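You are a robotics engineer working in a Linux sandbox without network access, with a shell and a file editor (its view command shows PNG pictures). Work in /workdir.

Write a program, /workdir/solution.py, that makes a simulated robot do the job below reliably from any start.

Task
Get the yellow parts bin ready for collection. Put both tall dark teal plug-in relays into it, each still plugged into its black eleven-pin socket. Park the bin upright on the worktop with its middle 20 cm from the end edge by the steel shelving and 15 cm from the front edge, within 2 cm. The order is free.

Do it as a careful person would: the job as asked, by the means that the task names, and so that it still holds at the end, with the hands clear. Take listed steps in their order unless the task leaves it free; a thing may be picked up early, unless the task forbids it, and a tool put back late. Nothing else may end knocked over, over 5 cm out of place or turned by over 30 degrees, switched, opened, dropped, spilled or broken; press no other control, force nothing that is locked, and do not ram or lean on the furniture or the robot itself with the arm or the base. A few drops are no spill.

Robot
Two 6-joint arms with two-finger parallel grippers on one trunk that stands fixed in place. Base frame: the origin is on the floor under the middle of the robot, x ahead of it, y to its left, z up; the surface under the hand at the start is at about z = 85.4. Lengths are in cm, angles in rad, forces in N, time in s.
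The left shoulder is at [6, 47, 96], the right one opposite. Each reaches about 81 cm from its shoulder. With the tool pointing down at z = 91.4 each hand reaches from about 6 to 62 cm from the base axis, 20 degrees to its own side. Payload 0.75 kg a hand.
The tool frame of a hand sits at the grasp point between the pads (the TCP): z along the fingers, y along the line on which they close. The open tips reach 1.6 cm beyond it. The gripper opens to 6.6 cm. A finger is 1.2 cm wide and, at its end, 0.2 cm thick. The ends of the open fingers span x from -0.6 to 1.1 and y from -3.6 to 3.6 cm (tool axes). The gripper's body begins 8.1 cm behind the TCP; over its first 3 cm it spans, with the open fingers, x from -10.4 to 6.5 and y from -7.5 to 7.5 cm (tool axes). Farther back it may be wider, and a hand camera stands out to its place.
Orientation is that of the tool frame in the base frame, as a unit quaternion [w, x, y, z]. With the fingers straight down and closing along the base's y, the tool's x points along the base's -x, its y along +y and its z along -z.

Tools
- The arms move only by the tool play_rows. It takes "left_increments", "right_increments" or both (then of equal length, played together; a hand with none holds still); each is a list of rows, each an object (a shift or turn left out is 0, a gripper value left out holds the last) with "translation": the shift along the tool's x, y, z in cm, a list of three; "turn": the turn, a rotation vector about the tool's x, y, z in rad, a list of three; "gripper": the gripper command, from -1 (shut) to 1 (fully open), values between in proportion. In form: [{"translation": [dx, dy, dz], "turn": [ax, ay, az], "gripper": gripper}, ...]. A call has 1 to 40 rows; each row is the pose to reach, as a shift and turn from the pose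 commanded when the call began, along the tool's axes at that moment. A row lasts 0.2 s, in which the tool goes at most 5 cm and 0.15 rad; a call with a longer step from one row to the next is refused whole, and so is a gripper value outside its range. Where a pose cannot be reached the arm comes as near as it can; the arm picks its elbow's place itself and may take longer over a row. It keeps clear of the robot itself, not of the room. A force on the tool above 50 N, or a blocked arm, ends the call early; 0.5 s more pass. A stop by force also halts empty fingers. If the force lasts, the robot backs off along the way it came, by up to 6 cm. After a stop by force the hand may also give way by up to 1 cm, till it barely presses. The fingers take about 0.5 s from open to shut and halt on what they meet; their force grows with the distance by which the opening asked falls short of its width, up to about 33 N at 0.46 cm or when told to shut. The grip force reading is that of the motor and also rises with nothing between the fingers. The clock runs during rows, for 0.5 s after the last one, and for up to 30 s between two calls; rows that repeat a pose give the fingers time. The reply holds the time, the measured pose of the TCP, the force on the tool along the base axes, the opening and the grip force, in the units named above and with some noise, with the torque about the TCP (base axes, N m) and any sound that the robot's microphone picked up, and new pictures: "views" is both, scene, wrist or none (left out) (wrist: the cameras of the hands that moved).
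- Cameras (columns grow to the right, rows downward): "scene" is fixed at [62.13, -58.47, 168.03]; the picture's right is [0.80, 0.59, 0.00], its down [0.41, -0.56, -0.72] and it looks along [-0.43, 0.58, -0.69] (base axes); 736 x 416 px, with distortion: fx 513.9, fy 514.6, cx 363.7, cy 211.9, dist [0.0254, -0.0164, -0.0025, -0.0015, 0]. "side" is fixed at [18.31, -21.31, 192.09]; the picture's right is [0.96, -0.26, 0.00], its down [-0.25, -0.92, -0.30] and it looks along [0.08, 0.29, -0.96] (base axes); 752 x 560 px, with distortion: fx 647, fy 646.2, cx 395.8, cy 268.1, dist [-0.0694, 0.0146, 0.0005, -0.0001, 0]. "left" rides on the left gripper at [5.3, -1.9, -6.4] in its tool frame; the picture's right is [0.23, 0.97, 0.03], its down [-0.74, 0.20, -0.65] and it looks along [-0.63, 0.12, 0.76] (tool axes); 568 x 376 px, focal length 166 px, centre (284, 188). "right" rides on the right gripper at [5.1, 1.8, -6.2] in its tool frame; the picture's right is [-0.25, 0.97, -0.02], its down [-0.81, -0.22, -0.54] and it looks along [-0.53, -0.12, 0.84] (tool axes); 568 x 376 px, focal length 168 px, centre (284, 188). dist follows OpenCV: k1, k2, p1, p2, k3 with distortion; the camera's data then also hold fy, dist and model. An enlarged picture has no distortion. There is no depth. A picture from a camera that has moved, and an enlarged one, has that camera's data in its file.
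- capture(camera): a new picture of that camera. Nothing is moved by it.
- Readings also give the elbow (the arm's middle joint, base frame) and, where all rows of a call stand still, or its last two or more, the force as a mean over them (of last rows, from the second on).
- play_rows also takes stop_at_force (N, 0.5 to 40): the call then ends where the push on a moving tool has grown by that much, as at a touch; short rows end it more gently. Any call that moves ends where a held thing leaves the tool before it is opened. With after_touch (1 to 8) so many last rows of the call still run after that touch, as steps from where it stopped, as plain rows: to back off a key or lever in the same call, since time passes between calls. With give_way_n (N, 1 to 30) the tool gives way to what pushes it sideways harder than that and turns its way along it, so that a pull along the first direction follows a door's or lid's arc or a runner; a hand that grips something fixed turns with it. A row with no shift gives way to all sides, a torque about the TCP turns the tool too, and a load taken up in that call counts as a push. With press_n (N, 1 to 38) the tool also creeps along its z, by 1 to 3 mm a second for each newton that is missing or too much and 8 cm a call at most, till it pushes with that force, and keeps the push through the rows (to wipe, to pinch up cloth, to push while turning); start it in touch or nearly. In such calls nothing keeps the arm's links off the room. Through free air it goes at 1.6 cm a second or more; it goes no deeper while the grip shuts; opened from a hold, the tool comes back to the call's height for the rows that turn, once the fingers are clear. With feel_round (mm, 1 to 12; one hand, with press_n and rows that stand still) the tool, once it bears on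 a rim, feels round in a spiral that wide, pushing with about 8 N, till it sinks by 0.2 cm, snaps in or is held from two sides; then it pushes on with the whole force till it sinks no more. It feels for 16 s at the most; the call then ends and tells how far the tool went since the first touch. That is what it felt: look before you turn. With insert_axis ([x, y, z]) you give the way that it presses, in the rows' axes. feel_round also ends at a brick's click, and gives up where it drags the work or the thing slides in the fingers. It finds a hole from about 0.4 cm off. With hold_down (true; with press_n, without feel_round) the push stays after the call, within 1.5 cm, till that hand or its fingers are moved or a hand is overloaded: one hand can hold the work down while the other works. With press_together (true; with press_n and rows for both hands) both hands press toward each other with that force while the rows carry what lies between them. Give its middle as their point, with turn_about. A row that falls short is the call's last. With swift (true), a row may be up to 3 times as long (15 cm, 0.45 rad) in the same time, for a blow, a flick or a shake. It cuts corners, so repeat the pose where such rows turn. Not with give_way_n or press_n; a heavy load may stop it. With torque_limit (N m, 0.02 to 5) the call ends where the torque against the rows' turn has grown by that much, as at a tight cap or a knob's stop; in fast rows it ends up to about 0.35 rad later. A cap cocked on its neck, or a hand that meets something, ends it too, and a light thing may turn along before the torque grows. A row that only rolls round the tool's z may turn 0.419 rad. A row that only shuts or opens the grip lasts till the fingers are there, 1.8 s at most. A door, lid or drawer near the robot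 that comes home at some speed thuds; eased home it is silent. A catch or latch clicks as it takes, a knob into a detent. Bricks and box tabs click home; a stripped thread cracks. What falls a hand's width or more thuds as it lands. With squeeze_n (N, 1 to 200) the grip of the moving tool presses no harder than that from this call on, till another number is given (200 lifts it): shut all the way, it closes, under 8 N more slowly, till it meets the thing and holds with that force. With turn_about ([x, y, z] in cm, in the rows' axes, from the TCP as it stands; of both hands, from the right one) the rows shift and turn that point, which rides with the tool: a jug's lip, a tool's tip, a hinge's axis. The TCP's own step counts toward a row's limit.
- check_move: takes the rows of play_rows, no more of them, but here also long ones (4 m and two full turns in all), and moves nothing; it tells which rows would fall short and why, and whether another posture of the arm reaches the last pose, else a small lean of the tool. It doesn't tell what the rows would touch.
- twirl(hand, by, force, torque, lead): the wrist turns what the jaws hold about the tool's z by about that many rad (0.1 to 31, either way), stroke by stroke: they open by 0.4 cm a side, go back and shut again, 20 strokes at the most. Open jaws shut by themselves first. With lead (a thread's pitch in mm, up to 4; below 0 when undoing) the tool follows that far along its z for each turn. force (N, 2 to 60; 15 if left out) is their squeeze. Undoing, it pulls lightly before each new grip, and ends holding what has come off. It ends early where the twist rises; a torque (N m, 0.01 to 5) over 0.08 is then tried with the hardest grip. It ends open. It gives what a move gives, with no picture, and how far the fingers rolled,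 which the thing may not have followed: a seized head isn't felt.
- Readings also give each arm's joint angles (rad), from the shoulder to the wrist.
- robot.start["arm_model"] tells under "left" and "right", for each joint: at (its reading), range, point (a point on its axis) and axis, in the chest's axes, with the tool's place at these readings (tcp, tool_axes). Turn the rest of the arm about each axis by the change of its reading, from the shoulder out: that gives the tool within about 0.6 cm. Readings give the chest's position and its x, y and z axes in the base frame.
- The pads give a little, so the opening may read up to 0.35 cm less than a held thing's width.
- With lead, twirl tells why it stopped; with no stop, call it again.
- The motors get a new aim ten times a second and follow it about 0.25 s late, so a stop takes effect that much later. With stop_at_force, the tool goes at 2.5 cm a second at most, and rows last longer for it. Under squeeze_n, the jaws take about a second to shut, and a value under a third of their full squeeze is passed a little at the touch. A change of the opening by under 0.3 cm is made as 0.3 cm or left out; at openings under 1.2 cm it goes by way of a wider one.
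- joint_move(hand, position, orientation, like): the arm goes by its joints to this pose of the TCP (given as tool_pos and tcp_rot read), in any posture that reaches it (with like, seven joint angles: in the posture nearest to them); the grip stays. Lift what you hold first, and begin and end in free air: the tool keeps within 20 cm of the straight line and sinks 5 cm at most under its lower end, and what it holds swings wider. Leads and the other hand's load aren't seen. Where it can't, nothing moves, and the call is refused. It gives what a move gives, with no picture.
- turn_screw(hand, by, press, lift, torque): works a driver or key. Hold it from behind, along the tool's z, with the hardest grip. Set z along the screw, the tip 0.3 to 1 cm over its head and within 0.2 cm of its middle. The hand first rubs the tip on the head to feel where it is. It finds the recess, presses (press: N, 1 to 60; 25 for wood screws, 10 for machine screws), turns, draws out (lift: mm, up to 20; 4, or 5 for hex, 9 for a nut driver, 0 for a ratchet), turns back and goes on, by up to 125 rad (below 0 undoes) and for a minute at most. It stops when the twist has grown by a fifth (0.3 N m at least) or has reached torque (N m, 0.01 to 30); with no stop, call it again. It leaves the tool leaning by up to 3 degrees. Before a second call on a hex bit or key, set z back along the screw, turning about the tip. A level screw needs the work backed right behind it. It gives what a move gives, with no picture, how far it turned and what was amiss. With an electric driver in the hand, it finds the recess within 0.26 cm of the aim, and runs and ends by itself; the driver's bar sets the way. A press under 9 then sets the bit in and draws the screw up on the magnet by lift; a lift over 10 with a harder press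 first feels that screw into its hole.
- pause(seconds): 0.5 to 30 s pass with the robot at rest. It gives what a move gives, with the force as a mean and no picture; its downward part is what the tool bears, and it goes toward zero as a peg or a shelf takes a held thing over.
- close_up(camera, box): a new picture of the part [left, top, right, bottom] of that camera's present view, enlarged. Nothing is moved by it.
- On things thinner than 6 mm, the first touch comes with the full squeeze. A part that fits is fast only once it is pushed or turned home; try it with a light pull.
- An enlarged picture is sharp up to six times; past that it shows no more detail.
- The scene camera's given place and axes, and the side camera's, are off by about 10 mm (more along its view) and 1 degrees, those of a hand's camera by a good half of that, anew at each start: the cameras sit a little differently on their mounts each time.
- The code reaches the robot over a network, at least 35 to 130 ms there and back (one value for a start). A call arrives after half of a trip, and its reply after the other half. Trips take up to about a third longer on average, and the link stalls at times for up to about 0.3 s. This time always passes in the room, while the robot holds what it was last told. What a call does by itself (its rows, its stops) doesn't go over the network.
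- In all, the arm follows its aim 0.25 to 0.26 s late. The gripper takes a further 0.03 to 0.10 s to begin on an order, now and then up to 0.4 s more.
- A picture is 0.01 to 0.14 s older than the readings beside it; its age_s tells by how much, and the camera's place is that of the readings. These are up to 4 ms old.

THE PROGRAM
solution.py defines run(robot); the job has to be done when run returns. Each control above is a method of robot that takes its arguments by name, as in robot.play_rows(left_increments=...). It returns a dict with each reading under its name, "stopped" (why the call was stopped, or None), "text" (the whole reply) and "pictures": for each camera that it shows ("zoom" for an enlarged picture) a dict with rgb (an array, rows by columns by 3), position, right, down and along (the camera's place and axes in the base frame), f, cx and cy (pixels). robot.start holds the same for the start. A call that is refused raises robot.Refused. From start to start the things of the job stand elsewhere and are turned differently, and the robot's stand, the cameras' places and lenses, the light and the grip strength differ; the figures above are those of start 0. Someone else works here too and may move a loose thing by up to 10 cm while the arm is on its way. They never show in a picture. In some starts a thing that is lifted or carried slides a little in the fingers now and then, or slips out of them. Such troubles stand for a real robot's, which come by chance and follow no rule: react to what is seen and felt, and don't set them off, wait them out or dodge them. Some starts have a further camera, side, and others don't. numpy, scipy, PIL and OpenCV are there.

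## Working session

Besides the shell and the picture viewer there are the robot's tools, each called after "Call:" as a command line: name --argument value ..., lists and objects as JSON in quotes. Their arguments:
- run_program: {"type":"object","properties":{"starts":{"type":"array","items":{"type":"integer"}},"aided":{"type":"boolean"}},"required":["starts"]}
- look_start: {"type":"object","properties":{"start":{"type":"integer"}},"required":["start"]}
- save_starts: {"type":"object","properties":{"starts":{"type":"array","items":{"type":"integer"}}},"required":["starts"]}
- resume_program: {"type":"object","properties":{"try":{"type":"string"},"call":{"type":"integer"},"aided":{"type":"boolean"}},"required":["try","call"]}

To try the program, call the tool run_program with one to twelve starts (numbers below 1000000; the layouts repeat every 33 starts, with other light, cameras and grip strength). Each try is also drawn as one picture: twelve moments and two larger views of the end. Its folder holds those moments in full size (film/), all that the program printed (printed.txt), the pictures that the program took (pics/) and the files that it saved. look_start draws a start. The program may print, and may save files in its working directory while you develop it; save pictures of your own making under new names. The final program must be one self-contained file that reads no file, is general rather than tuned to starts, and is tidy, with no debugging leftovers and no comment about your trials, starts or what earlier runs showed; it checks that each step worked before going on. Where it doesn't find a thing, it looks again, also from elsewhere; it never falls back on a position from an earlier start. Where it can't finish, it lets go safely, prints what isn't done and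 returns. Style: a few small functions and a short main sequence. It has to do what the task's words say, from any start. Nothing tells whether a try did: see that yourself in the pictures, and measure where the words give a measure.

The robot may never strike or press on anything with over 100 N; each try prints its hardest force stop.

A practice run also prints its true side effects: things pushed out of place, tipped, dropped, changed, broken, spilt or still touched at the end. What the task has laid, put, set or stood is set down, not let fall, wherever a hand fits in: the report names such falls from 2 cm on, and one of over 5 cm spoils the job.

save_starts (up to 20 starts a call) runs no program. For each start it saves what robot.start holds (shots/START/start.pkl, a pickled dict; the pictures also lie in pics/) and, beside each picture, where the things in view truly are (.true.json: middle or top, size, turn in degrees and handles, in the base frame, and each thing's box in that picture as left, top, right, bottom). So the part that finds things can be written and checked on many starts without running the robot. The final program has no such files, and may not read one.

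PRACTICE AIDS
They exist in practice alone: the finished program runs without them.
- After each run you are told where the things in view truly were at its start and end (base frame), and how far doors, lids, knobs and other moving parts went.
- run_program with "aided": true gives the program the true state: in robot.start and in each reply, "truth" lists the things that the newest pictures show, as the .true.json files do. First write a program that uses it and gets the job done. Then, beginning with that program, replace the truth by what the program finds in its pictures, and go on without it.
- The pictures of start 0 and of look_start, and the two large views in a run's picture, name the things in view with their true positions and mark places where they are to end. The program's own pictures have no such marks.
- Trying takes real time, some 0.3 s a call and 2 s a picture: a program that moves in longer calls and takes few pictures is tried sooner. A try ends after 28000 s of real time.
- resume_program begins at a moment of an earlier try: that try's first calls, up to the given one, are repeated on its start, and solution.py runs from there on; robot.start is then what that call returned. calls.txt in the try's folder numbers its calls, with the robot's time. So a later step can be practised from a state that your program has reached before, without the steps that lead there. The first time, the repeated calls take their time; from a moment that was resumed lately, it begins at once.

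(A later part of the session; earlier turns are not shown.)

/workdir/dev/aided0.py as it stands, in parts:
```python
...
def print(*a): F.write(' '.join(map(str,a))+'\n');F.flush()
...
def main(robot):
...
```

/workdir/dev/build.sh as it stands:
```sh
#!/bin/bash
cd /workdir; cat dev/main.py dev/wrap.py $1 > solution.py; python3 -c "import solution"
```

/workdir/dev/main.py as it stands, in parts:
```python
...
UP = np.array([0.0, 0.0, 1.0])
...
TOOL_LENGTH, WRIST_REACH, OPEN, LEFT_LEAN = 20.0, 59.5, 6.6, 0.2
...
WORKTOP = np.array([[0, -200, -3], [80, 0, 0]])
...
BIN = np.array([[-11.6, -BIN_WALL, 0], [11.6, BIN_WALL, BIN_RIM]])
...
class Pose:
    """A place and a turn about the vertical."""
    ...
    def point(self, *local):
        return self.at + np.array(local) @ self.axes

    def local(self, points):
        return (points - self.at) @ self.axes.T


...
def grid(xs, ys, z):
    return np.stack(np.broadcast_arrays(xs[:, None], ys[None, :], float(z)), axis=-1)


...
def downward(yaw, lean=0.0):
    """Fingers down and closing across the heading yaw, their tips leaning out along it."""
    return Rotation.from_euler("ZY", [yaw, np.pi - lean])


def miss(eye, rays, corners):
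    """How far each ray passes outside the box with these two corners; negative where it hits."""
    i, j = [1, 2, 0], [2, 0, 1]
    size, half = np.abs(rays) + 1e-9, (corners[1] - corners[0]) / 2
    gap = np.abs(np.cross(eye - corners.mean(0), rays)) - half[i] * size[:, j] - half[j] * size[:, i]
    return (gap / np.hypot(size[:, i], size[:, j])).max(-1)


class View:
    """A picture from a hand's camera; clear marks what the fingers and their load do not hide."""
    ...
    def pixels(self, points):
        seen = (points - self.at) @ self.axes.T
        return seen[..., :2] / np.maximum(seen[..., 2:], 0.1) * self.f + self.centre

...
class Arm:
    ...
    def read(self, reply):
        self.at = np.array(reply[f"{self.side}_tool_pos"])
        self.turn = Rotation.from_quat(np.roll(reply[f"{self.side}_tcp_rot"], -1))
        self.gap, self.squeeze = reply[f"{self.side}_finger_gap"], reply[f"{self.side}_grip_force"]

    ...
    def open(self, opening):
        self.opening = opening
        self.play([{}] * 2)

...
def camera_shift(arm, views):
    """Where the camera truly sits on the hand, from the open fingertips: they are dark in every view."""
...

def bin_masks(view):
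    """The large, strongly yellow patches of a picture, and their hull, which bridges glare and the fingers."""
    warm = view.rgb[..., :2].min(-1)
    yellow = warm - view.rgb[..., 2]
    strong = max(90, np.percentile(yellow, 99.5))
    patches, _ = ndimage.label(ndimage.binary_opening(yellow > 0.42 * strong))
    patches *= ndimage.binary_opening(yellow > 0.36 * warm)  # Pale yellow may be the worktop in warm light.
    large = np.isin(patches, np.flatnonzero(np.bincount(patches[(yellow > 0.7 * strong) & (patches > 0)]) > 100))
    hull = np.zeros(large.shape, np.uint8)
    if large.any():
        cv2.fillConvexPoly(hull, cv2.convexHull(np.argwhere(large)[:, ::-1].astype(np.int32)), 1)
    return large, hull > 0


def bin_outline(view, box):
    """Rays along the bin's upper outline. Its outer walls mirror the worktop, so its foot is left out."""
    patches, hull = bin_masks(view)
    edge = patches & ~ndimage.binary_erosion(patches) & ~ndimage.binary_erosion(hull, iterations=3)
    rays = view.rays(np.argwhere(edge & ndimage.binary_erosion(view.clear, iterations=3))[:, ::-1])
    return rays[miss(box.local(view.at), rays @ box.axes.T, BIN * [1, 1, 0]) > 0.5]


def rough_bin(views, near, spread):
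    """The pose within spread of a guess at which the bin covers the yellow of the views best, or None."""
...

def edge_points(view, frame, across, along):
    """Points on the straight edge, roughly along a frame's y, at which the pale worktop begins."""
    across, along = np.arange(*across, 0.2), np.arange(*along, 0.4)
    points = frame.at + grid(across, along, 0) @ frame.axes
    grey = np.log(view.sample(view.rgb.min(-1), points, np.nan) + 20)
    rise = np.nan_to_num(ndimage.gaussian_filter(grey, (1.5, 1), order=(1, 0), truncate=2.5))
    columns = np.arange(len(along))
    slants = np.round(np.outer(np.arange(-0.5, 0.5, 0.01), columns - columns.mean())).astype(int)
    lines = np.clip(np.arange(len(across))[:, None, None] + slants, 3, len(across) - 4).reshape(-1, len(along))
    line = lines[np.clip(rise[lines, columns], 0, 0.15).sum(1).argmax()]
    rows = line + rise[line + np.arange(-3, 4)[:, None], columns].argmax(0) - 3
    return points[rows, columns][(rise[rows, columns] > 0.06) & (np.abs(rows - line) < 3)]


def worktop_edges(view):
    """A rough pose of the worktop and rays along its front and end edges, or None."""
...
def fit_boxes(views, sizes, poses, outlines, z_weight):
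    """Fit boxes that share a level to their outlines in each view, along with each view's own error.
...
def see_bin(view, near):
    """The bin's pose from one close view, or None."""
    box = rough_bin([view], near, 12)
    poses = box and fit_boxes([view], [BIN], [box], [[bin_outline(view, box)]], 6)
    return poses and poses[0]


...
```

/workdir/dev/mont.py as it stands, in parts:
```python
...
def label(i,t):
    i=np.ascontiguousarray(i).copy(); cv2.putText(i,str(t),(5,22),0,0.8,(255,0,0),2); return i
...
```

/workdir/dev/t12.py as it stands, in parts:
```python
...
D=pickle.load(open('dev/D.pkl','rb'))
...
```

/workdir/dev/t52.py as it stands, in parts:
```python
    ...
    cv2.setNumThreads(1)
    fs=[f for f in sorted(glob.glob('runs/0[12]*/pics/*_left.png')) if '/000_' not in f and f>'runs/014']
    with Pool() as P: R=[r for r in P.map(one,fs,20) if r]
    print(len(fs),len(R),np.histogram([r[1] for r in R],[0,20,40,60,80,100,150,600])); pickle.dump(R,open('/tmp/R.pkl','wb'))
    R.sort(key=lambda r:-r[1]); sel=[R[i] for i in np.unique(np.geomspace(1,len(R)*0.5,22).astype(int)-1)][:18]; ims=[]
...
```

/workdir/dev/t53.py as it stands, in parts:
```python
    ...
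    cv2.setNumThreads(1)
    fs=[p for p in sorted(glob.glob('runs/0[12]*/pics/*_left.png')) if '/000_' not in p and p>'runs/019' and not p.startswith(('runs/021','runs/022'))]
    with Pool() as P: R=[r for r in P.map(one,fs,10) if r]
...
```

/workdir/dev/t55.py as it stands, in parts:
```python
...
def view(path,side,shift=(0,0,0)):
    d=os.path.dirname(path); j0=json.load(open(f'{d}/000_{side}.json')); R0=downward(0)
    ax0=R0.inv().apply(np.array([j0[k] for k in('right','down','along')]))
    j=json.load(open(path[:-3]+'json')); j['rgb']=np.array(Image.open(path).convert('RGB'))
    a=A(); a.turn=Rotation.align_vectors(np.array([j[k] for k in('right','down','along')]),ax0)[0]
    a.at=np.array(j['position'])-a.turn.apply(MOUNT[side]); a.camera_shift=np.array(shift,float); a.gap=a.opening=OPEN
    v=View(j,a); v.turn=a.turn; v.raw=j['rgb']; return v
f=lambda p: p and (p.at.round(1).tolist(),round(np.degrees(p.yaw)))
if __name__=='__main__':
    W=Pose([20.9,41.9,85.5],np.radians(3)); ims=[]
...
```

View /tmp/b.png

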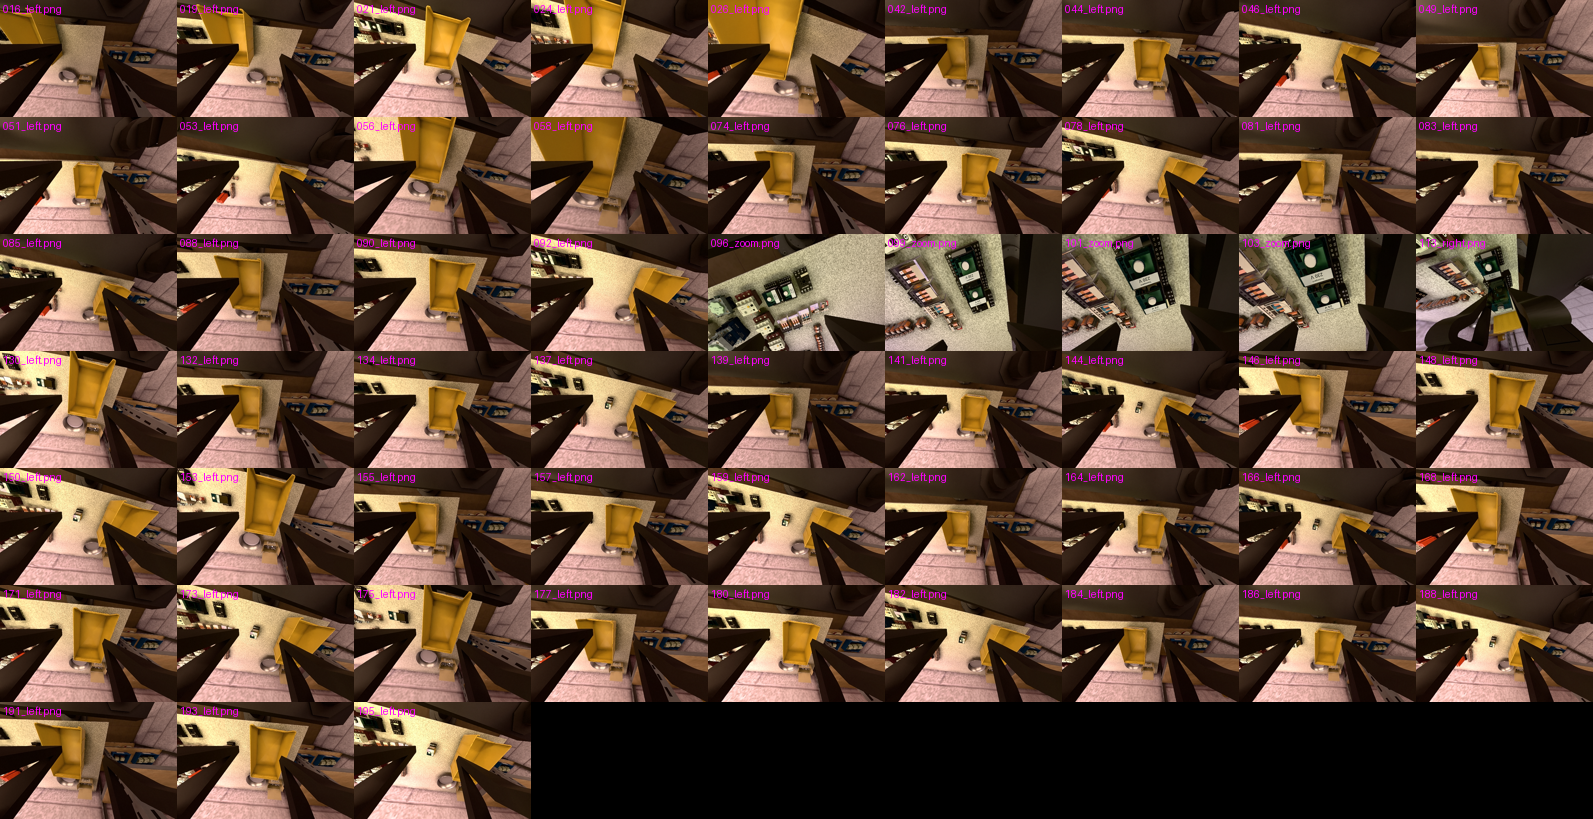

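```bash
cd /workdir && cat > dev/t56.py <<'E'
import sys,glob,json,numpy as np,cv2,pickle
sys.path.insert(0,'dev')
import main as N, main_v11 as O
from t55 import view,f
from PIL import Image
rows=[]
for M in (O,N):
    ims=[]
    for n in (130,132,134,137):
        v=view(f'runs/026_start19817/pics/{n:03d}_left.png','left'); near=N.Pose([36.4,24.6,84.9],0)
        r=M.rough_bin([v],near,12); s=M.see_bin(v,near); print(n,f(r),f(s))
        p,h=M.bin_masks(v); im=v.raw.copy(); im[~h]=im[~h]*0.7; im[p&~N.ndimage.binary_erosion(p,iterations=2)]=(0,0,255)
        for q in v.pixels(v.at+M.bin_outline(v,r or near)): cv2.circle(im,tuple(int(t) for t in q),2,(255,0,0),-1)
        ims.append(cv2.resize(im,(400,265),interpolation=cv2.INTER_AREA))
    rows.append(np.hstack(ims))
Image.fromarray(np.vstack(rows)).save('/tmp/a.png')
v=view(f'runs/026_start19817/pics/130_left.png','left'); print([v.rgb[y,x].round().tolist() for x,y in((150,60),(200,100),(380,120),(290,120),(245,80),(330,80),(300,320))])
E
python3 dev/t56.py
```

```text
130 None None
132 None None
134 None None
137 None None
130 None None
132 None None
134 None None
137 None None
[[253.0, 240.0, 175.0], [249.0, 217.0, 158.0], [171.0, 138.0, 105.0], [211.0, 145.0, 34.0], [156.0, 101.0, 13.0], [105.0, 66.0, 5.0], [195.0, 146.0, 135.0]]
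```

View /tmp/a.png

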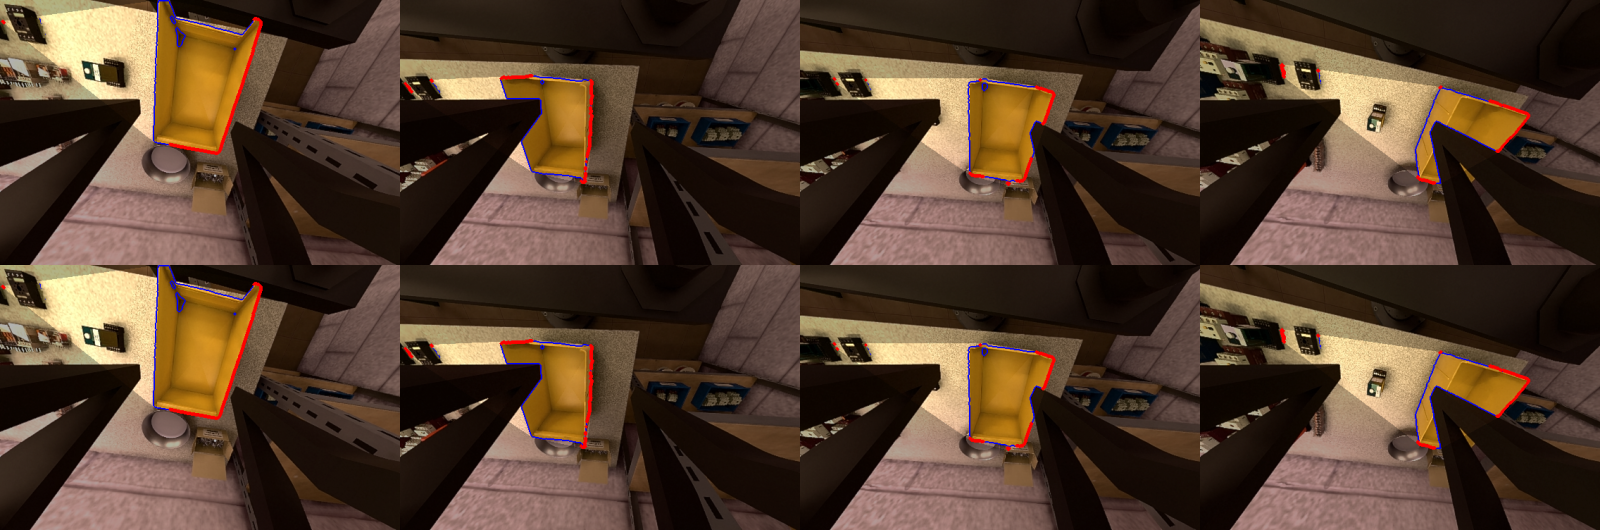

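```bash
cd /workdir && cat > dev/t57.py <<'E'
import sys,glob,numpy as np,cv2,pickle,json
sys.path.insert(0,'dev')
import main_v12 as O
from main import *
from PIL import Image
from multiprocessing import Pool
class V: pass
def new_masks(view):
    warm = view.rgb[..., :2].min(-1)
    yellow = warm - view.rgb[..., 2]
    strong = max(90, np.percentile(yellow, 99.5))
    patches, _ = ndimage.label(ndimage.binary_opening(yellow > np.maximum(0.42 * strong, 0.36 * warm)))
    large = np.isin(patches, np.flatnonzero(np.bincount(patches[(yellow > 0.7 * strong) & (patches > 0)]) > 100))
    hull = np.zeros(large.shape, np.uint8)
    if large.any():
        cv2.fillConvexPoly(hull, cv2.convexHull(np.argwhere(large)[:, ::-1].astype(np.int32)), 1)
    return large, hull > 0
def load(f):
    v=V(); v.raw=np.array(Image.open(f).convert('RGB')); v.rgb=cv2.GaussianBlur(v.raw.astype(np.float32),(0,0),0.7); return v
def one(f):
    v=load(f); a=O.bin_masks(v)[1]; b=new_masks(v)[1]
    return f,(a^b).sum()/max(a.sum(),3000)
if __name__=='__main__':
    cv2.setNumThreads(1)
    fs=[f for f in sorted(glob.glob('runs/0[12]*/pics/*_left.png')) if int(f[-12:-9])>14 and f>'runs/014']
    with Pool() as P: R=P.map(one,fs,20)
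    print(len(fs),np.histogram([r[1] for r in R],[0,.005,.01,.02,.05,.1,.2,9])); pickle.dump(R,open('/tmp/R.pkl','wb'))
    R.sort(key=lambda r:-r[1]); sel=[]; cnt={}
    for f,d in R:
        k=f.split('/')[1]; cnt[k]=cnt.get(k,0)+1
        if cnt[k]<=2 and len(sel)<24: sel.append((f,d))
    ims=[]
    for f,d in sel:
        v=load(f); im=v.raw
        for M,c in((O.bin_masks,(255,0,0)),(new_masks,(0,0,255))):
            h=M(v)[1]; im[h&~ndimage.binary_erosion(h,iterations=3)]=c
        im=cv2.resize(im,(260,172),interpolation=cv2.INTER_AREA); cv2.putText(im,'%s %s %.2f'%(f.split('start')[1].split('/')[0],f[-12:-9],d),(2,12),0,0.45,(0,255,0)); ims.append(im)
    Image.fromarray(np.vstack([np.hstack(ims[i:i+6]) for i in(0,6,12,18)])).save('/tmp/a.png')
E
OMP_NUM_THREADS=1 python3 dev/t57.py
```

```text
2291 (array([2190,   21,   16,   12,    3,    7,   42]), array([0.e+00, 5.e-03, 1.e-02, 2.e-02, 5.e-02, 1.e-01, 2.e-01, 9.e+00]))
```

View /tmp/a.png

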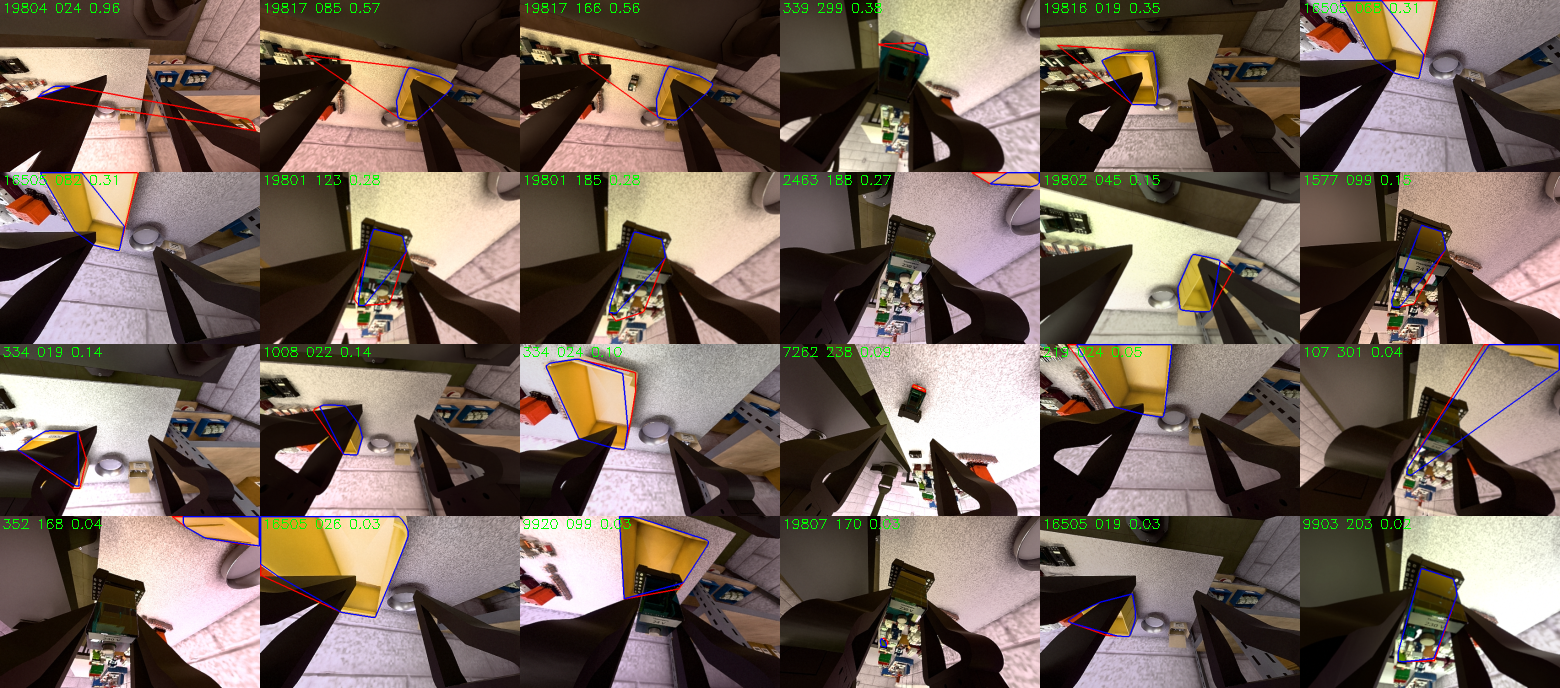

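```bash
cd /workdir && python3 - <<'E'
s=open('dev/main.py').read()
old=s[s.index('def bin_masks'):s.index('def bin_outline')]
new='''def bin_masks(view):
    """The main group of strongly yellow patches in a picture, and its hull, which bridges glare and the fingers."""
    warm, blue = view.rgb[..., :2].min(-1), view.rgb[..., 2]
    cast = min(1, np.median((blue / (warm + 1))[blue >= np.percentile(blue, 85)]))
    yellow = (warm - blue) / max(90, np.percentile(warm - blue, 99.5))
    patches, _ = ndimage.label(ndimage.binary_opening((yellow > 0.42) & (blue < 0.64 * cast * warm)))
    sizes = np.bincount(patches[(yellow > 0.55) & (patches > 0)], minlength=1)
    near_main = patches[ndimage.distance_transform_edt(patches != sizes.argmax()) < 150]
    group = np.isin(patches, near_main) & (sizes[patches] > 100)
    hull = np.zeros(group.shape, np.uint8)
    if group.any():
        cv2.fillConvexPoly(hull, cv2.convexHull(np.argwhere(group)[:, ::-1].astype(np.int32)), 1)
    return group, hull > 0


'''
open('dev/main.py','w').write(s.replace(old,new))
t=open('dev/t57.py').read()
t=t[:t.index('def new_masks')]+'new_masks=bin_masks\n'+t[t.index('def load'):]
t=t.replace("and f>'runs/014']","and f>'runs/014' and json.load(open(f[:-3]+'json'))['right'][1]>0.75]")
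open('dev/t57.py','w').write(t)
E
OMP_NUM_THREADS=1 python3 dev/t57.py
```

```text
multiprocessing.pool.RemoteTraceback: 
"""
Traceback (most recent call last):
  File "/workdir/dev/t57.py", line 12, in one
    v=load(f); a=O.bin_masks(v)[1]; b=new_masks(v)[1]
                                      ~~~~~~~~~^^^
  File "/workdir/dev/main.py", line 267, in bin_masks
    group = np.isin(patches, near_main) & (sizes[patches] > 100)
                                           ~~~~~^^^^^^^^^
IndexError: index 2 is out of bounds for axis 0 with size 2
"""

The above exception was the direct cause of the following exception:

Traceback (most recent call last):
  File "/workdir/dev/t57.py", line 17, in <module>
    with Pool() as P: R=P.map(one,fs,20)
                        ~~~~~^^^^^^^^^^^
IndexError: index 2 is out of bounds for axis 0 with size 2
```

View /tmp/a.png

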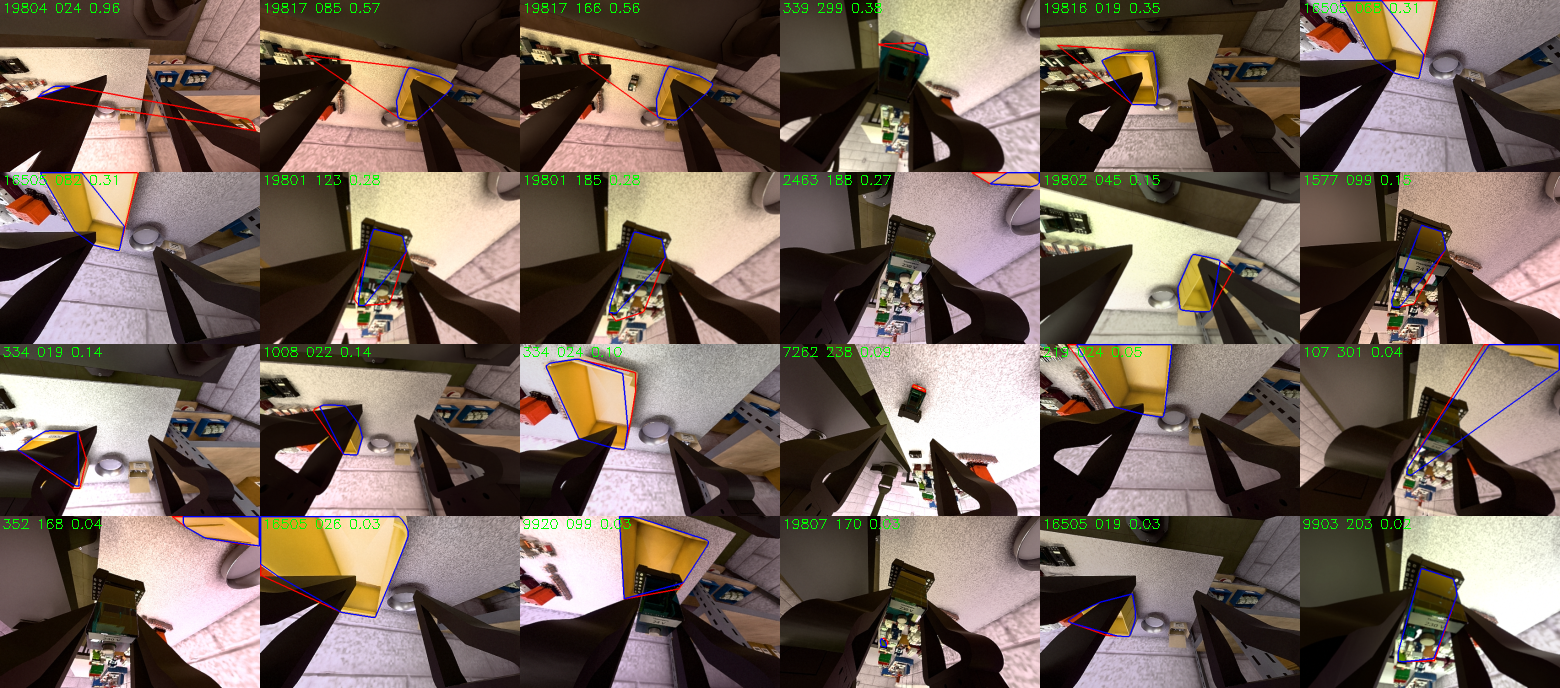

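```bash
cd /workdir && nproc && python3 - <<'E'
s=open('dev/main.py').read()
s=s.replace("sizes = np.bincount(patches[(yellow > 0.55) & (patches > 0)], minlength=1)","sizes = np.bincount(patches.ravel(), np.ravel((yellow > 0.55) & (patches > 0)))")
open('dev/main.py','w').write(s)
E
cat > dev/t58.py <<'E'
import sys,glob,numpy as np,cv2,pickle,json
from PIL import Image
out={}
for d in sorted(glob.glob('runs/0[12]*')):
    if d<'runs/014' or d[5:8] in('021','022','025'): continue
    fs=[f for f in sorted(glob.glob(d+'/pics/*_left.png')) if 14<int(f[-12:-9])<60]
    if len(fs)<5: continue
    c=[]
    for f in fs:
        im=cv2.GaussianBlur(np.array(Image.open(f).convert('RGB'),np.float32),(0,0),1); ok=im.max(-1)<245; b=im[...,2]*ok
        p=im[b>np.percentile(b,85)]; c.append(np.median(p/p[:,1:2],0))
    out[d]=np.median(c,0)
pickle.dump(out,open('/tmp/casts.pkl','wb'))
C=np.array(list(out.values())); print(len(C),'r/g',np.percentile(C[:,0],[0,5,25,50,75,95,100]).round(2),'b/g',np.percentile(C[:,2],[0,5,25,50,75,95,100]).round(2))
for k in sorted(out,key=lambda k:out[k][2]/min(1,out[k][0]))[:6]+sorted(out,key=lambda k:-out[k][2]/min(1,out[k][0]))[:4]: print(k,out[k].round(2))
E
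python3 dev/t58.py
```

```text
2
89 r/g [0.93 1.01 1.07 1.11 1.16 1.22 1.3 ] b/g [0.88 0.9  0.95 0.98 1.04 1.08 1.14]
runs/026_start19810 [1.12 1.   0.88]
runs/026_start19812 [1.02 1.   0.88]
runs/026_start19804 [1.15 1.   0.89]
runs/015_start213 [1.19 1.   0.89]
runs/024_start16500 [1.19 1.   0.9 ]
runs/018_start357 [1.09 1.   0.9 ]
runs/015_start223 [0.93 1.   1.11]
runs/023_start13219 [1.09 1.   1.14]
runs/020_start9920 [1.15 1.   1.14]
runs/024_start16505 [1.08 1.   1.1 ]
```

```bash
cd /workdir && OMP_NUM_THREADS=1 python3 dev/t57.py
```

```text
2106 (array([1594,  230,  127,   63,    7,    5,   80]), array([0.e+00, 5.e-03, 1.e-02, 2.e-02, 5.e-02, 1.e-01, 2.e-01, 9.e+00]))
```

View /tmp/a.png

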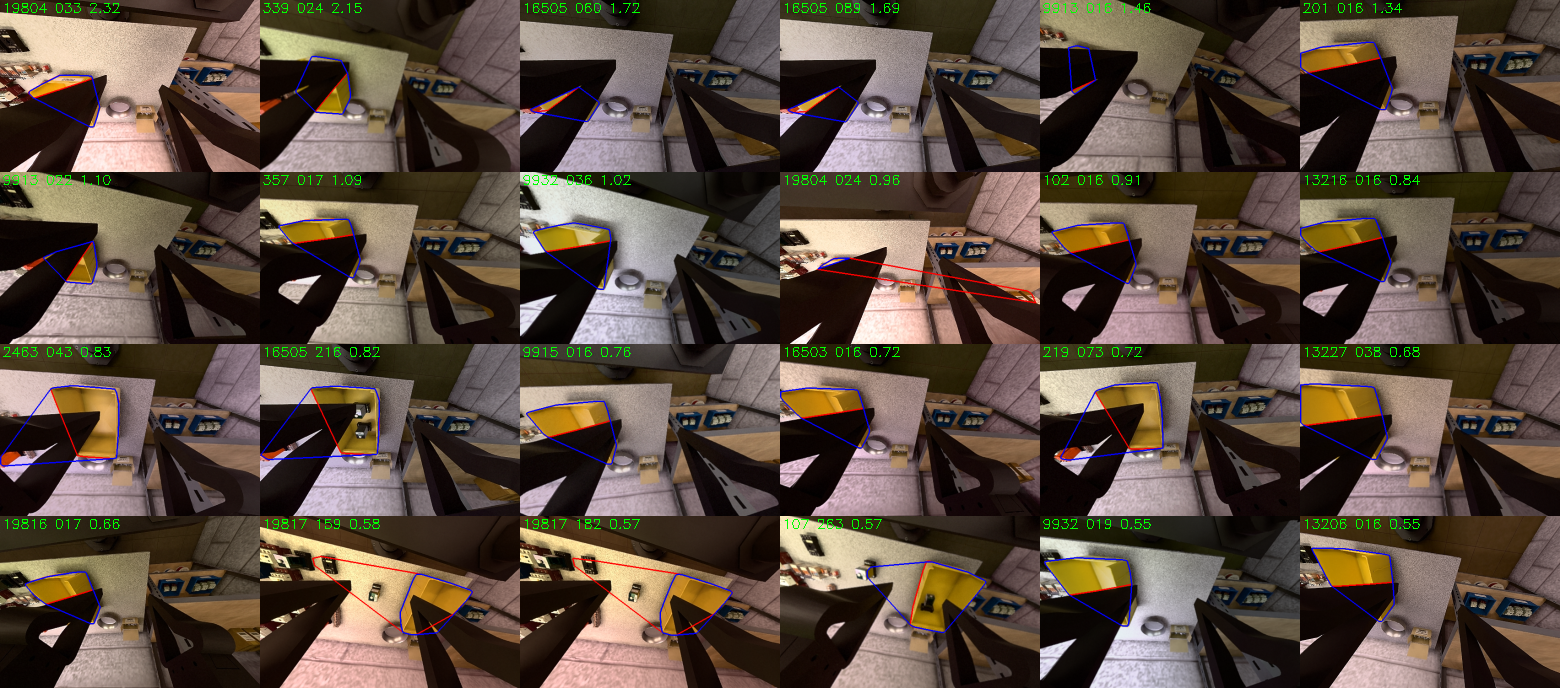

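```bash
cd /workdir && python3 - <<'E'
s=open('dev/main.py').read()
old=s[s.index('def bin_masks'):s.index('def edge_points')]
new='''def yellow_patches(view):
    """The large, strongly yellow patches of a picture."""
    warm = view.rgb[..., :2].min(-1)
    yellow = warm - view.rgb[..., 2]
    strong = max(90, np.percentile(yellow, 99.5))
    patches, _ = ndimage.label(ndimage.binary_opening(yellow > 0.42 * strong))
    patches *= ndimage.binary_opening(yellow > 0.36 * warm)  # Pale yellow may be the worktop in warm light.
    return np.isin(patches, np.flatnonzero(np.bincount(patches[(yellow > 0.7 * strong) & (patches > 0)]) > 100))


def convex_hull(mask):
    hull = mask.astype(np.uint8)
    if mask.any():
        cv2.fillConvexPoly(hull, cv2.convexHull(cv2.findNonZero(hull)), 1)
    return hull > 0


def bin_outline(view, box):
    """Rays along the bin's upper outline. Its outer walls mirror the worktop, so its foot is left out."""
    yellow, eye = yellow_patches(view), box.local(view.at)
    yellow[np.nonzero(yellow)] = miss(eye, view.rays(np.argwhere(yellow)[:, ::-1]) @ box.axes.T, BIN) < 3
    edge = yellow & ~ndimage.binary_erosion(yellow) & ~ndimage.binary_erosion(convex_hull(yellow), iterations=3)
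    rays = view.rays(np.argwhere(edge & ndimage.binary_erosion(view.clear, iterations=3))[:, ::-1])
    return rays[miss(eye, rays @ box.axes.T, BIN * [1, 1, 0]) > 0.5]


def colour_samples(view):
    """Rays all over a picture and whether each meets yellow. Glare may lie between the patches, so that is left out."""
    yellow = yellow_patches(view)
    rows, columns = 14 * np.argwhere((view.clear * (yellow == convex_hull(yellow)))[::14, ::14]).T
    return view.rays(np.c_[columns, rows]), yellow[rows, columns]


def rough_bin(views, near, spread):
    """The pose within spread of a guess at which the bin covers the yellow of the views best, or None."""
    samples = [(view.at, *colour_samples(view)) for view in views]
    steps, best = np.arange(-4, 5), near
    for stride, twist in ((spread / 4, 0.2), (1.5, 0.1), (0.5, 0.03)):
        places, tried = best.at + grid(steps * stride, steps * stride, 0).reshape(-1, 3), []
        for yaw in best.yaw + twist * steps:
            axes = Pose(UP, yaw).axes
            wrong = 0.1 * np.linalg.norm(places - near.at, axis=1) + 3 * abs(yaw - near.yaw)
            for eye, rays, yellow in samples:
                gap = miss(((eye - places) @ axes.T)[:, None], rays @ axes.T, BIN)
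                wrong += np.clip(np.where(yellow, gap, -0.5 * gap), 0, 2).sum(1)
            tried.append((wrong.min(), Pose(places[wrong.argmin()], yaw)))
        wrong, best = min(tried, key=lambda t: t[0])
    return best if wrong < 0.5 * (sum(yellow.sum() for *_, yellow in samples) - 15) else None


'''
open('dev/main.py','w').write(s.replace(old,new))
E
cat > dev/offline.py <<'E'
import sys,json,glob,numpy as np,cv2,os
sys.path.insert(0,'dev')
from main import *
from PIL import Image
class A: pass
MOUNT={'left':np.array([5.3,-1.9,-6.4]),'right':np.array([5.1,1.8,-6.2])}
_m={}
def _view(path,side,mount,gain=None,gap=OPEN):
    d=os.path.dirname(path); j0=json.load(open(f'{d}/000_{side}.json')); R0=downward(0)
    ax0=R0.inv().apply(np.array([j0[k] for k in('right','down','along')]))
    j=json.load(open(path[:-3]+'json')); j['rgb']=np.array(Image.open(path).convert('RGB'))
    if gain is not None: j['rgb']=np.clip(j['rgb']*np.array(gain),0,255).astype(np.uint8)
    a=A(); a.turn=Rotation.align_vectors(np.array([j[k] for k in('right','down','along')]),ax0)[0]
    a.at=np.array(j['position'])-a.turn.apply(mount); a.camera_shift=np.zeros(3); a.gap=gap; a.opening=OPEN if gap>4 else 0
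    v=View(j,a); v.turn=a.turn; v.raw=j['rgb']; v.arm=a; v.path=path; return v
def mount(d,side):
    if (d,side) not in _m:
        vs=[_view(p,side,MOUNT[side]) for p in sorted(glob.glob(f'{d}/*_{side}.png'))[:3]]
        s=camera_shift(vs[-1].arm,vs); _m[d,side]=MOUNT[side]+(0 if s is None else s)
    return _m[d,side]
def view(path,side=None,gain=None,gap=OPEN):
    side=side or ('left' if 'left' in path else 'right')
    return _view(path,side,mount(os.path.dirname(path),side),gain,gap)
f=lambda p: p and (p.at.round(1).tolist(),round(np.degrees(p.yaw)))
E
cat > dev/t59.py <<'E'
import sys,pickle; sys.path.insert(0,'dev')
from offline import *
import main as N, main_v12 as O
from multiprocessing import Pool
def surv(M,vs):
    edges=[M.worktop_edges(v) for v in vs]
    if sum(map(bool,edges))<2: return 'edges'
    w=next(e[0] for e in edges if e)
    box=M.rough_bin(vs,Pose(w.point(20,-30,0),w.yaw),22)
    if not box: return 'rough'
    p=M.fit_boxes(vs,(WORKTOP,BIN),(w,box),[[e[1] if e else np.empty((0,3)) for e in edges],[M.bin_outline(v,box) for v in vs]],1.2)
    return p or 'fit'
GAINS={'plain':None,'warm':(1.12,1.08,0.92)}
def one(d):
    fs=[p for p in sorted(glob.glob(d+'/pics/*_left.png'))][4:]
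    if len(fs)<8: return []
    out=[]
    for g,gain in GAINS.items():
        vs=[view(p,gain=gain) for p in fs[:8]]
        for name,M in (('old',O),('new',N)):
            s1=surv(M,vs[:3]); out.append((d,g,name,'s1',s1 if isinstance(s1,str) else s1[0].local(s1[1].at)[:2]))
            if g=='plain' and name=='old': ref=s1
            if not isinstance(ref,str) and vs[4].hand[2]<106:
                for i in (3,4):
                    b=M.see_bin(vs[i],ref[1]); out.append((d,g,name,'c%d'%i,ref[1].local(b.at)[:2] if b else 'none'))
                if vs[5].hand[2]>108:
                    s=surv(M,vs[5:8]); out.append((d,g,name,'s2',s if isinstance(s,str) else s[0].local(s[1].at)[:2]))
    return out
if __name__=='__main__':
    cv2.setNumThreads(1)
    ds=[d for d in sorted(glob.glob('runs/0[12]*')) if d>'runs/018' and d[5:8] not in('021','022','025')]
    with Pool(2) as P: R=sum(P.map(one,ds,1),[])
    pickle.dump(R,open('/tmp/R59.pkl','wb'))
E
ls runs/026_start19817/pics/*_left.png | head -6; sed -i 's/))\]\[4:\]/))][3:]/' dev/t59.py; ls runs/026_start19801/pics/ | grep png | head -14 | tr '\n' ' '; sed -n 1,22p runs/026_start19801/calls.txt | tr '\n' ';'
```

```text
runs/026_start19817/pics/000_left.png
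runs/026_start19817/pics/003_left.png
runs/026_start19817/pics/006_left.png
runs/026_start19817/pics/013_left.png
runs/026_start19817/pics/016_left.png
runs/026_start19817/pics/019_left.png
000_left.png 000_right.png 000_scene.png 000_side.png 003_left.png 006_left.png 008_right.png 010_right.png 013_left.png 016_left.png 019_left.png 021_left.png 024_left.png 026_left.png 1 3.0 s play_rows;2 4.9 s play_rows;3 5.0 s capture;4 7.3 s play_rows;5 7.4 s capture;6 10.2 s play_rows;7 10.2 s capture;8 12.0 s play_rows;9 12.0 s capture;10 13.8 s play_rows;11 13.8 s capture;12 16.4 s play_rows;13 18.4 s play_rows;14 18.4 s capture;15 20.4 s play_rows;16 20.4 s capture;17 22.8 s play_rows;18 22.8 s capture;19 26.0 s play_rows;20 26.1 s capture;21 27.8 s play_rows;22 27.8 s capture;
```

```bash
cd /workdir && sed -i 's/))\]\[3:\]/))][4:]/' dev/t59.py && cat > dev/t60.py <<'E'
import pickle,numpy as np,collections
R=pickle.load(open('/tmp/R59.pkl','rb')); D={r[:4]:r[4] for r in R}
for k in('s1','s2','c3','c4'):
  for g in sorted({r[1] for r in R}):
    for n in('old','new'):
        rs=[r for r in R if r[1:4]==(g,n,k)]; bad=[(r[0].split('start')[1],r[4]) for r in rs if isinstance(r[4],str)]
        if k[0]=='s': e=[np.linalg.norm(r[4]-D[r[0],'plain','old',k]) for r in rs if not isinstance(r[4],str) and not isinstance(D[r[0],'plain','old',k],str)]
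        else: e=[abs(r[4][1]) for r in rs if not isinstance(r[4],str)]
        print(k,g,n,len(rs),np.percentile(e,[50,80,90,100]).round(2),len(bad),' '.join('%s:%s'%b for b in bad[:9]))
E
time OMP_NUM_THREADS=1 timeout 570 python3 dev/t59.py; python3 dev/t60.py
```

```text
s1 plain old 70 [0. 0. 0. 0.] 1 19804:rough
s1 plain new 70 [0.   0.02 0.07 1.08] 4 343:rough 19804:rough 19813:rough 19817:fit
s1 warm old 70 [0.16 0.24 0.3  0.62] 11 339:rough 357:rough 1008:rough 9913:rough 16518:rough 19801:rough 19804:rough 19810:rough 19813:rough
s1 warm new 70 [0.16 0.23 0.32 4.92] 7 339:rough 343:rough 9913:rough 19801:fit 19804:rough 19813:rough 19816:rough
s2 plain old 65 [0. 0. 0. 0.] 6 341:edges 361:edges 1577:edges 9913:edges 16500:edges 19817:rough
s2 plain new 65 [0.   0.02 0.04 2.89] 5 341:edges 361:edges 1577:edges 9913:edges 16500:edges
s2 warm old 65 [0.16 0.24 0.28 1.02] 12 341:edges 357:rough 361:edges 1577:edges 9900:rough 9913:edges 16500:edges 19801:rough 19802:rough
s2 warm new 65 [0.16 0.25 0.37 2.85] 8 341:edges 361:edges 1577:edges 9913:edges 16500:edges 19801:rough 19816:rough 19817:rough
c3 plain old 67 [0.38 0.7  0.87 1.57] 0 
c3 plain new 67 [0.37 0.7  0.87 1.57] 0 
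c3 warm old 67 [0.48 0.8  0.96 1.65] 3 19801:none 19816:none 19817:none
c3 warm new 67 [0.46 0.79 0.98 1.65] 0 
c4 plain old 67 [0.3  0.57 1.32 8.21] 1 9903:none
c4 plain new 67 [0.3  0.58 1.32 8.21] 1 9903:none
c4 warm old 67 [0.3  0.58 1.28 8.21] 1 9903:none
c4 warm new 67 [0.3  0.58 1.24 8.21] 1 9903:none
real	4m3.542s
user	7m46.115s
sys	0m7.311s
```

```bash
cd /workdir && python3 - <<'E'
import pickle,numpy as np
R=pickle.load(open('/tmp/R59.pkl','rb')); D={r[:4]:r[4] for r in R}
for r in R:
    o=D.get((r[0],'plain','old',r[3]))
    if r[2]=='new' and r[3][0]=='s' and not isinstance(r[4],str) and not isinstance(o,str) and np.linalg.norm(r[4]-o)>0.6: print(r[:4],r[4].round(1),o.round(1))
s=open('dev/main.py').read()
old=s[s.index('def yellow_patches'):s.index('def convex_hull')]
new='''def yellow_patches(view):
    """The large, strongly yellow patches of a picture. Warm light tints the pale worktop, so they have to outdo it."""
    warm, blue = view.rgb[..., :2].min(-1), view.rgb[..., 2]
    tint = np.percentile((blue / (warm + 1))[blue >= np.percentile(blue, 75)], 20)
    yellow = (warm - blue) / max(90, np.percentile(warm - blue, 99.5))
    patches, _ = ndimage.label(ndimage.binary_opening(yellow > 0.42))
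    patches *= ndimage.binary_opening(blue < np.clip(0.7 * tint, 0.42, 0.64) * warm)
    return np.isin(patches, np.flatnonzero(np.bincount(patches[(yellow > 0.7) & (patches > 0)]) > 100))


'''
open('dev/main.py','w').write(s.replace(old,new))
E
cat > dev/t61.py <<'E'
import sys; sys.path.insert(0,'dev')
from t59 import *
rows=[]
for a in sys.argv[1:]:
    n,k,g=a.split(':'); d=sorted(glob.glob(f'runs/0*_start{n}'))[0]; fs=sorted(glob.glob(d+'/pics/*_left.png'))[4:]
    vs=[view(p,gain=GAINS[g]) for p in (fs[:3] if k=='s1' else fs[5:8])]; r=surv(N,vs); print(a,r if isinstance(r,str) else (r[0].local(r[1].at).round(1),f(r[1])))
    w=next(e[0] for e in map(worktop_edges,vs) if e); box=rough_bin(vs,Pose(w.point(20,-30,0),w.yaw),22); ims=[]
    for v in vs:
        p=yellow_patches(v); im=v.raw.copy(); im[p&~ndimage.binary_erosion(p,iterations=2)]=(0,0,255)
        if box:
            for q in v.pixels(v.at+bin_outline(v,box)): cv2.circle(im,tuple(int(t) for t in q),2,(255,0,0),-1)
        ims.append(cv2.resize(im,(266,176),interpolation=cv2.INTER_AREA))
    rows.append(np.hstack(ims))
rows+=[rows[0]*0]*(len(rows)%2)
Image.fromarray(np.vstack([np.hstack(rows[i:i+2]) for i in range(0,len(rows),2)])).save('/tmp/a.png')
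E
python3 dev/t61.py 343:s1:plain 19813:s1:plain 19817:s1:plain 19801:s2:warm 19816:s2:warm 19817:s2:warm
```

```text
('runs/018_start357', 'warm', 'new', 's1') [ 12.1 -33.1] [ 17.  -33.6]
('runs/020_start9905', 'warm', 'new', 's1') [ 28.6 -45.2] [ 28.9 -45.7]
('runs/023_start13212', 'plain', 'new', 's2') [ 15.6 -38.3] [ 16.4 -41.1]
('runs/023_start13212', 'warm', 'new', 's2') [ 15.6 -38.4] [ 16.4 -41.1]
('runs/024_start16505', 'plain', 'new', 's1') [ 28.  -45.9] [ 29.1 -46.2]
('runs/024_start16505', 'warm', 'new', 's2') [ 28.9 -45.9] [ 27.9 -45.7]
('runs/026_start19807', 'plain', 'new', 's2') [ 11.2 -32.4] [ 11.8 -34.3]
('runs/026_start19807', 'warm', 'new', 's2') [ 11.2 -32.4] [ 11.8 -34.3]
('runs/026_start19810', 'warm', 'new', 's1') [ 12.9 -34.2] [ 15.8 -35.3]
('runs/026_start19817', 'warm', 'new', 's1') [  9.5 -38.3] [ 12.8 -36.4]
343:s1:plain rough
19813:s1:plain rough
19817:s1:plain fit
19801:s2:warm (array([ 15.3, -20.6,   0. ]), ([37.4, 26.6, 85.3], -4))
19816:s2:warm (array([ 15. , -19.5,   0. ]), ([39.4, 21.5, 84.0], -3))
19817:s2:warm (array([ 12. , -19.8,   0. ]), ([33.1, 23.2, 85.4], 0))
```

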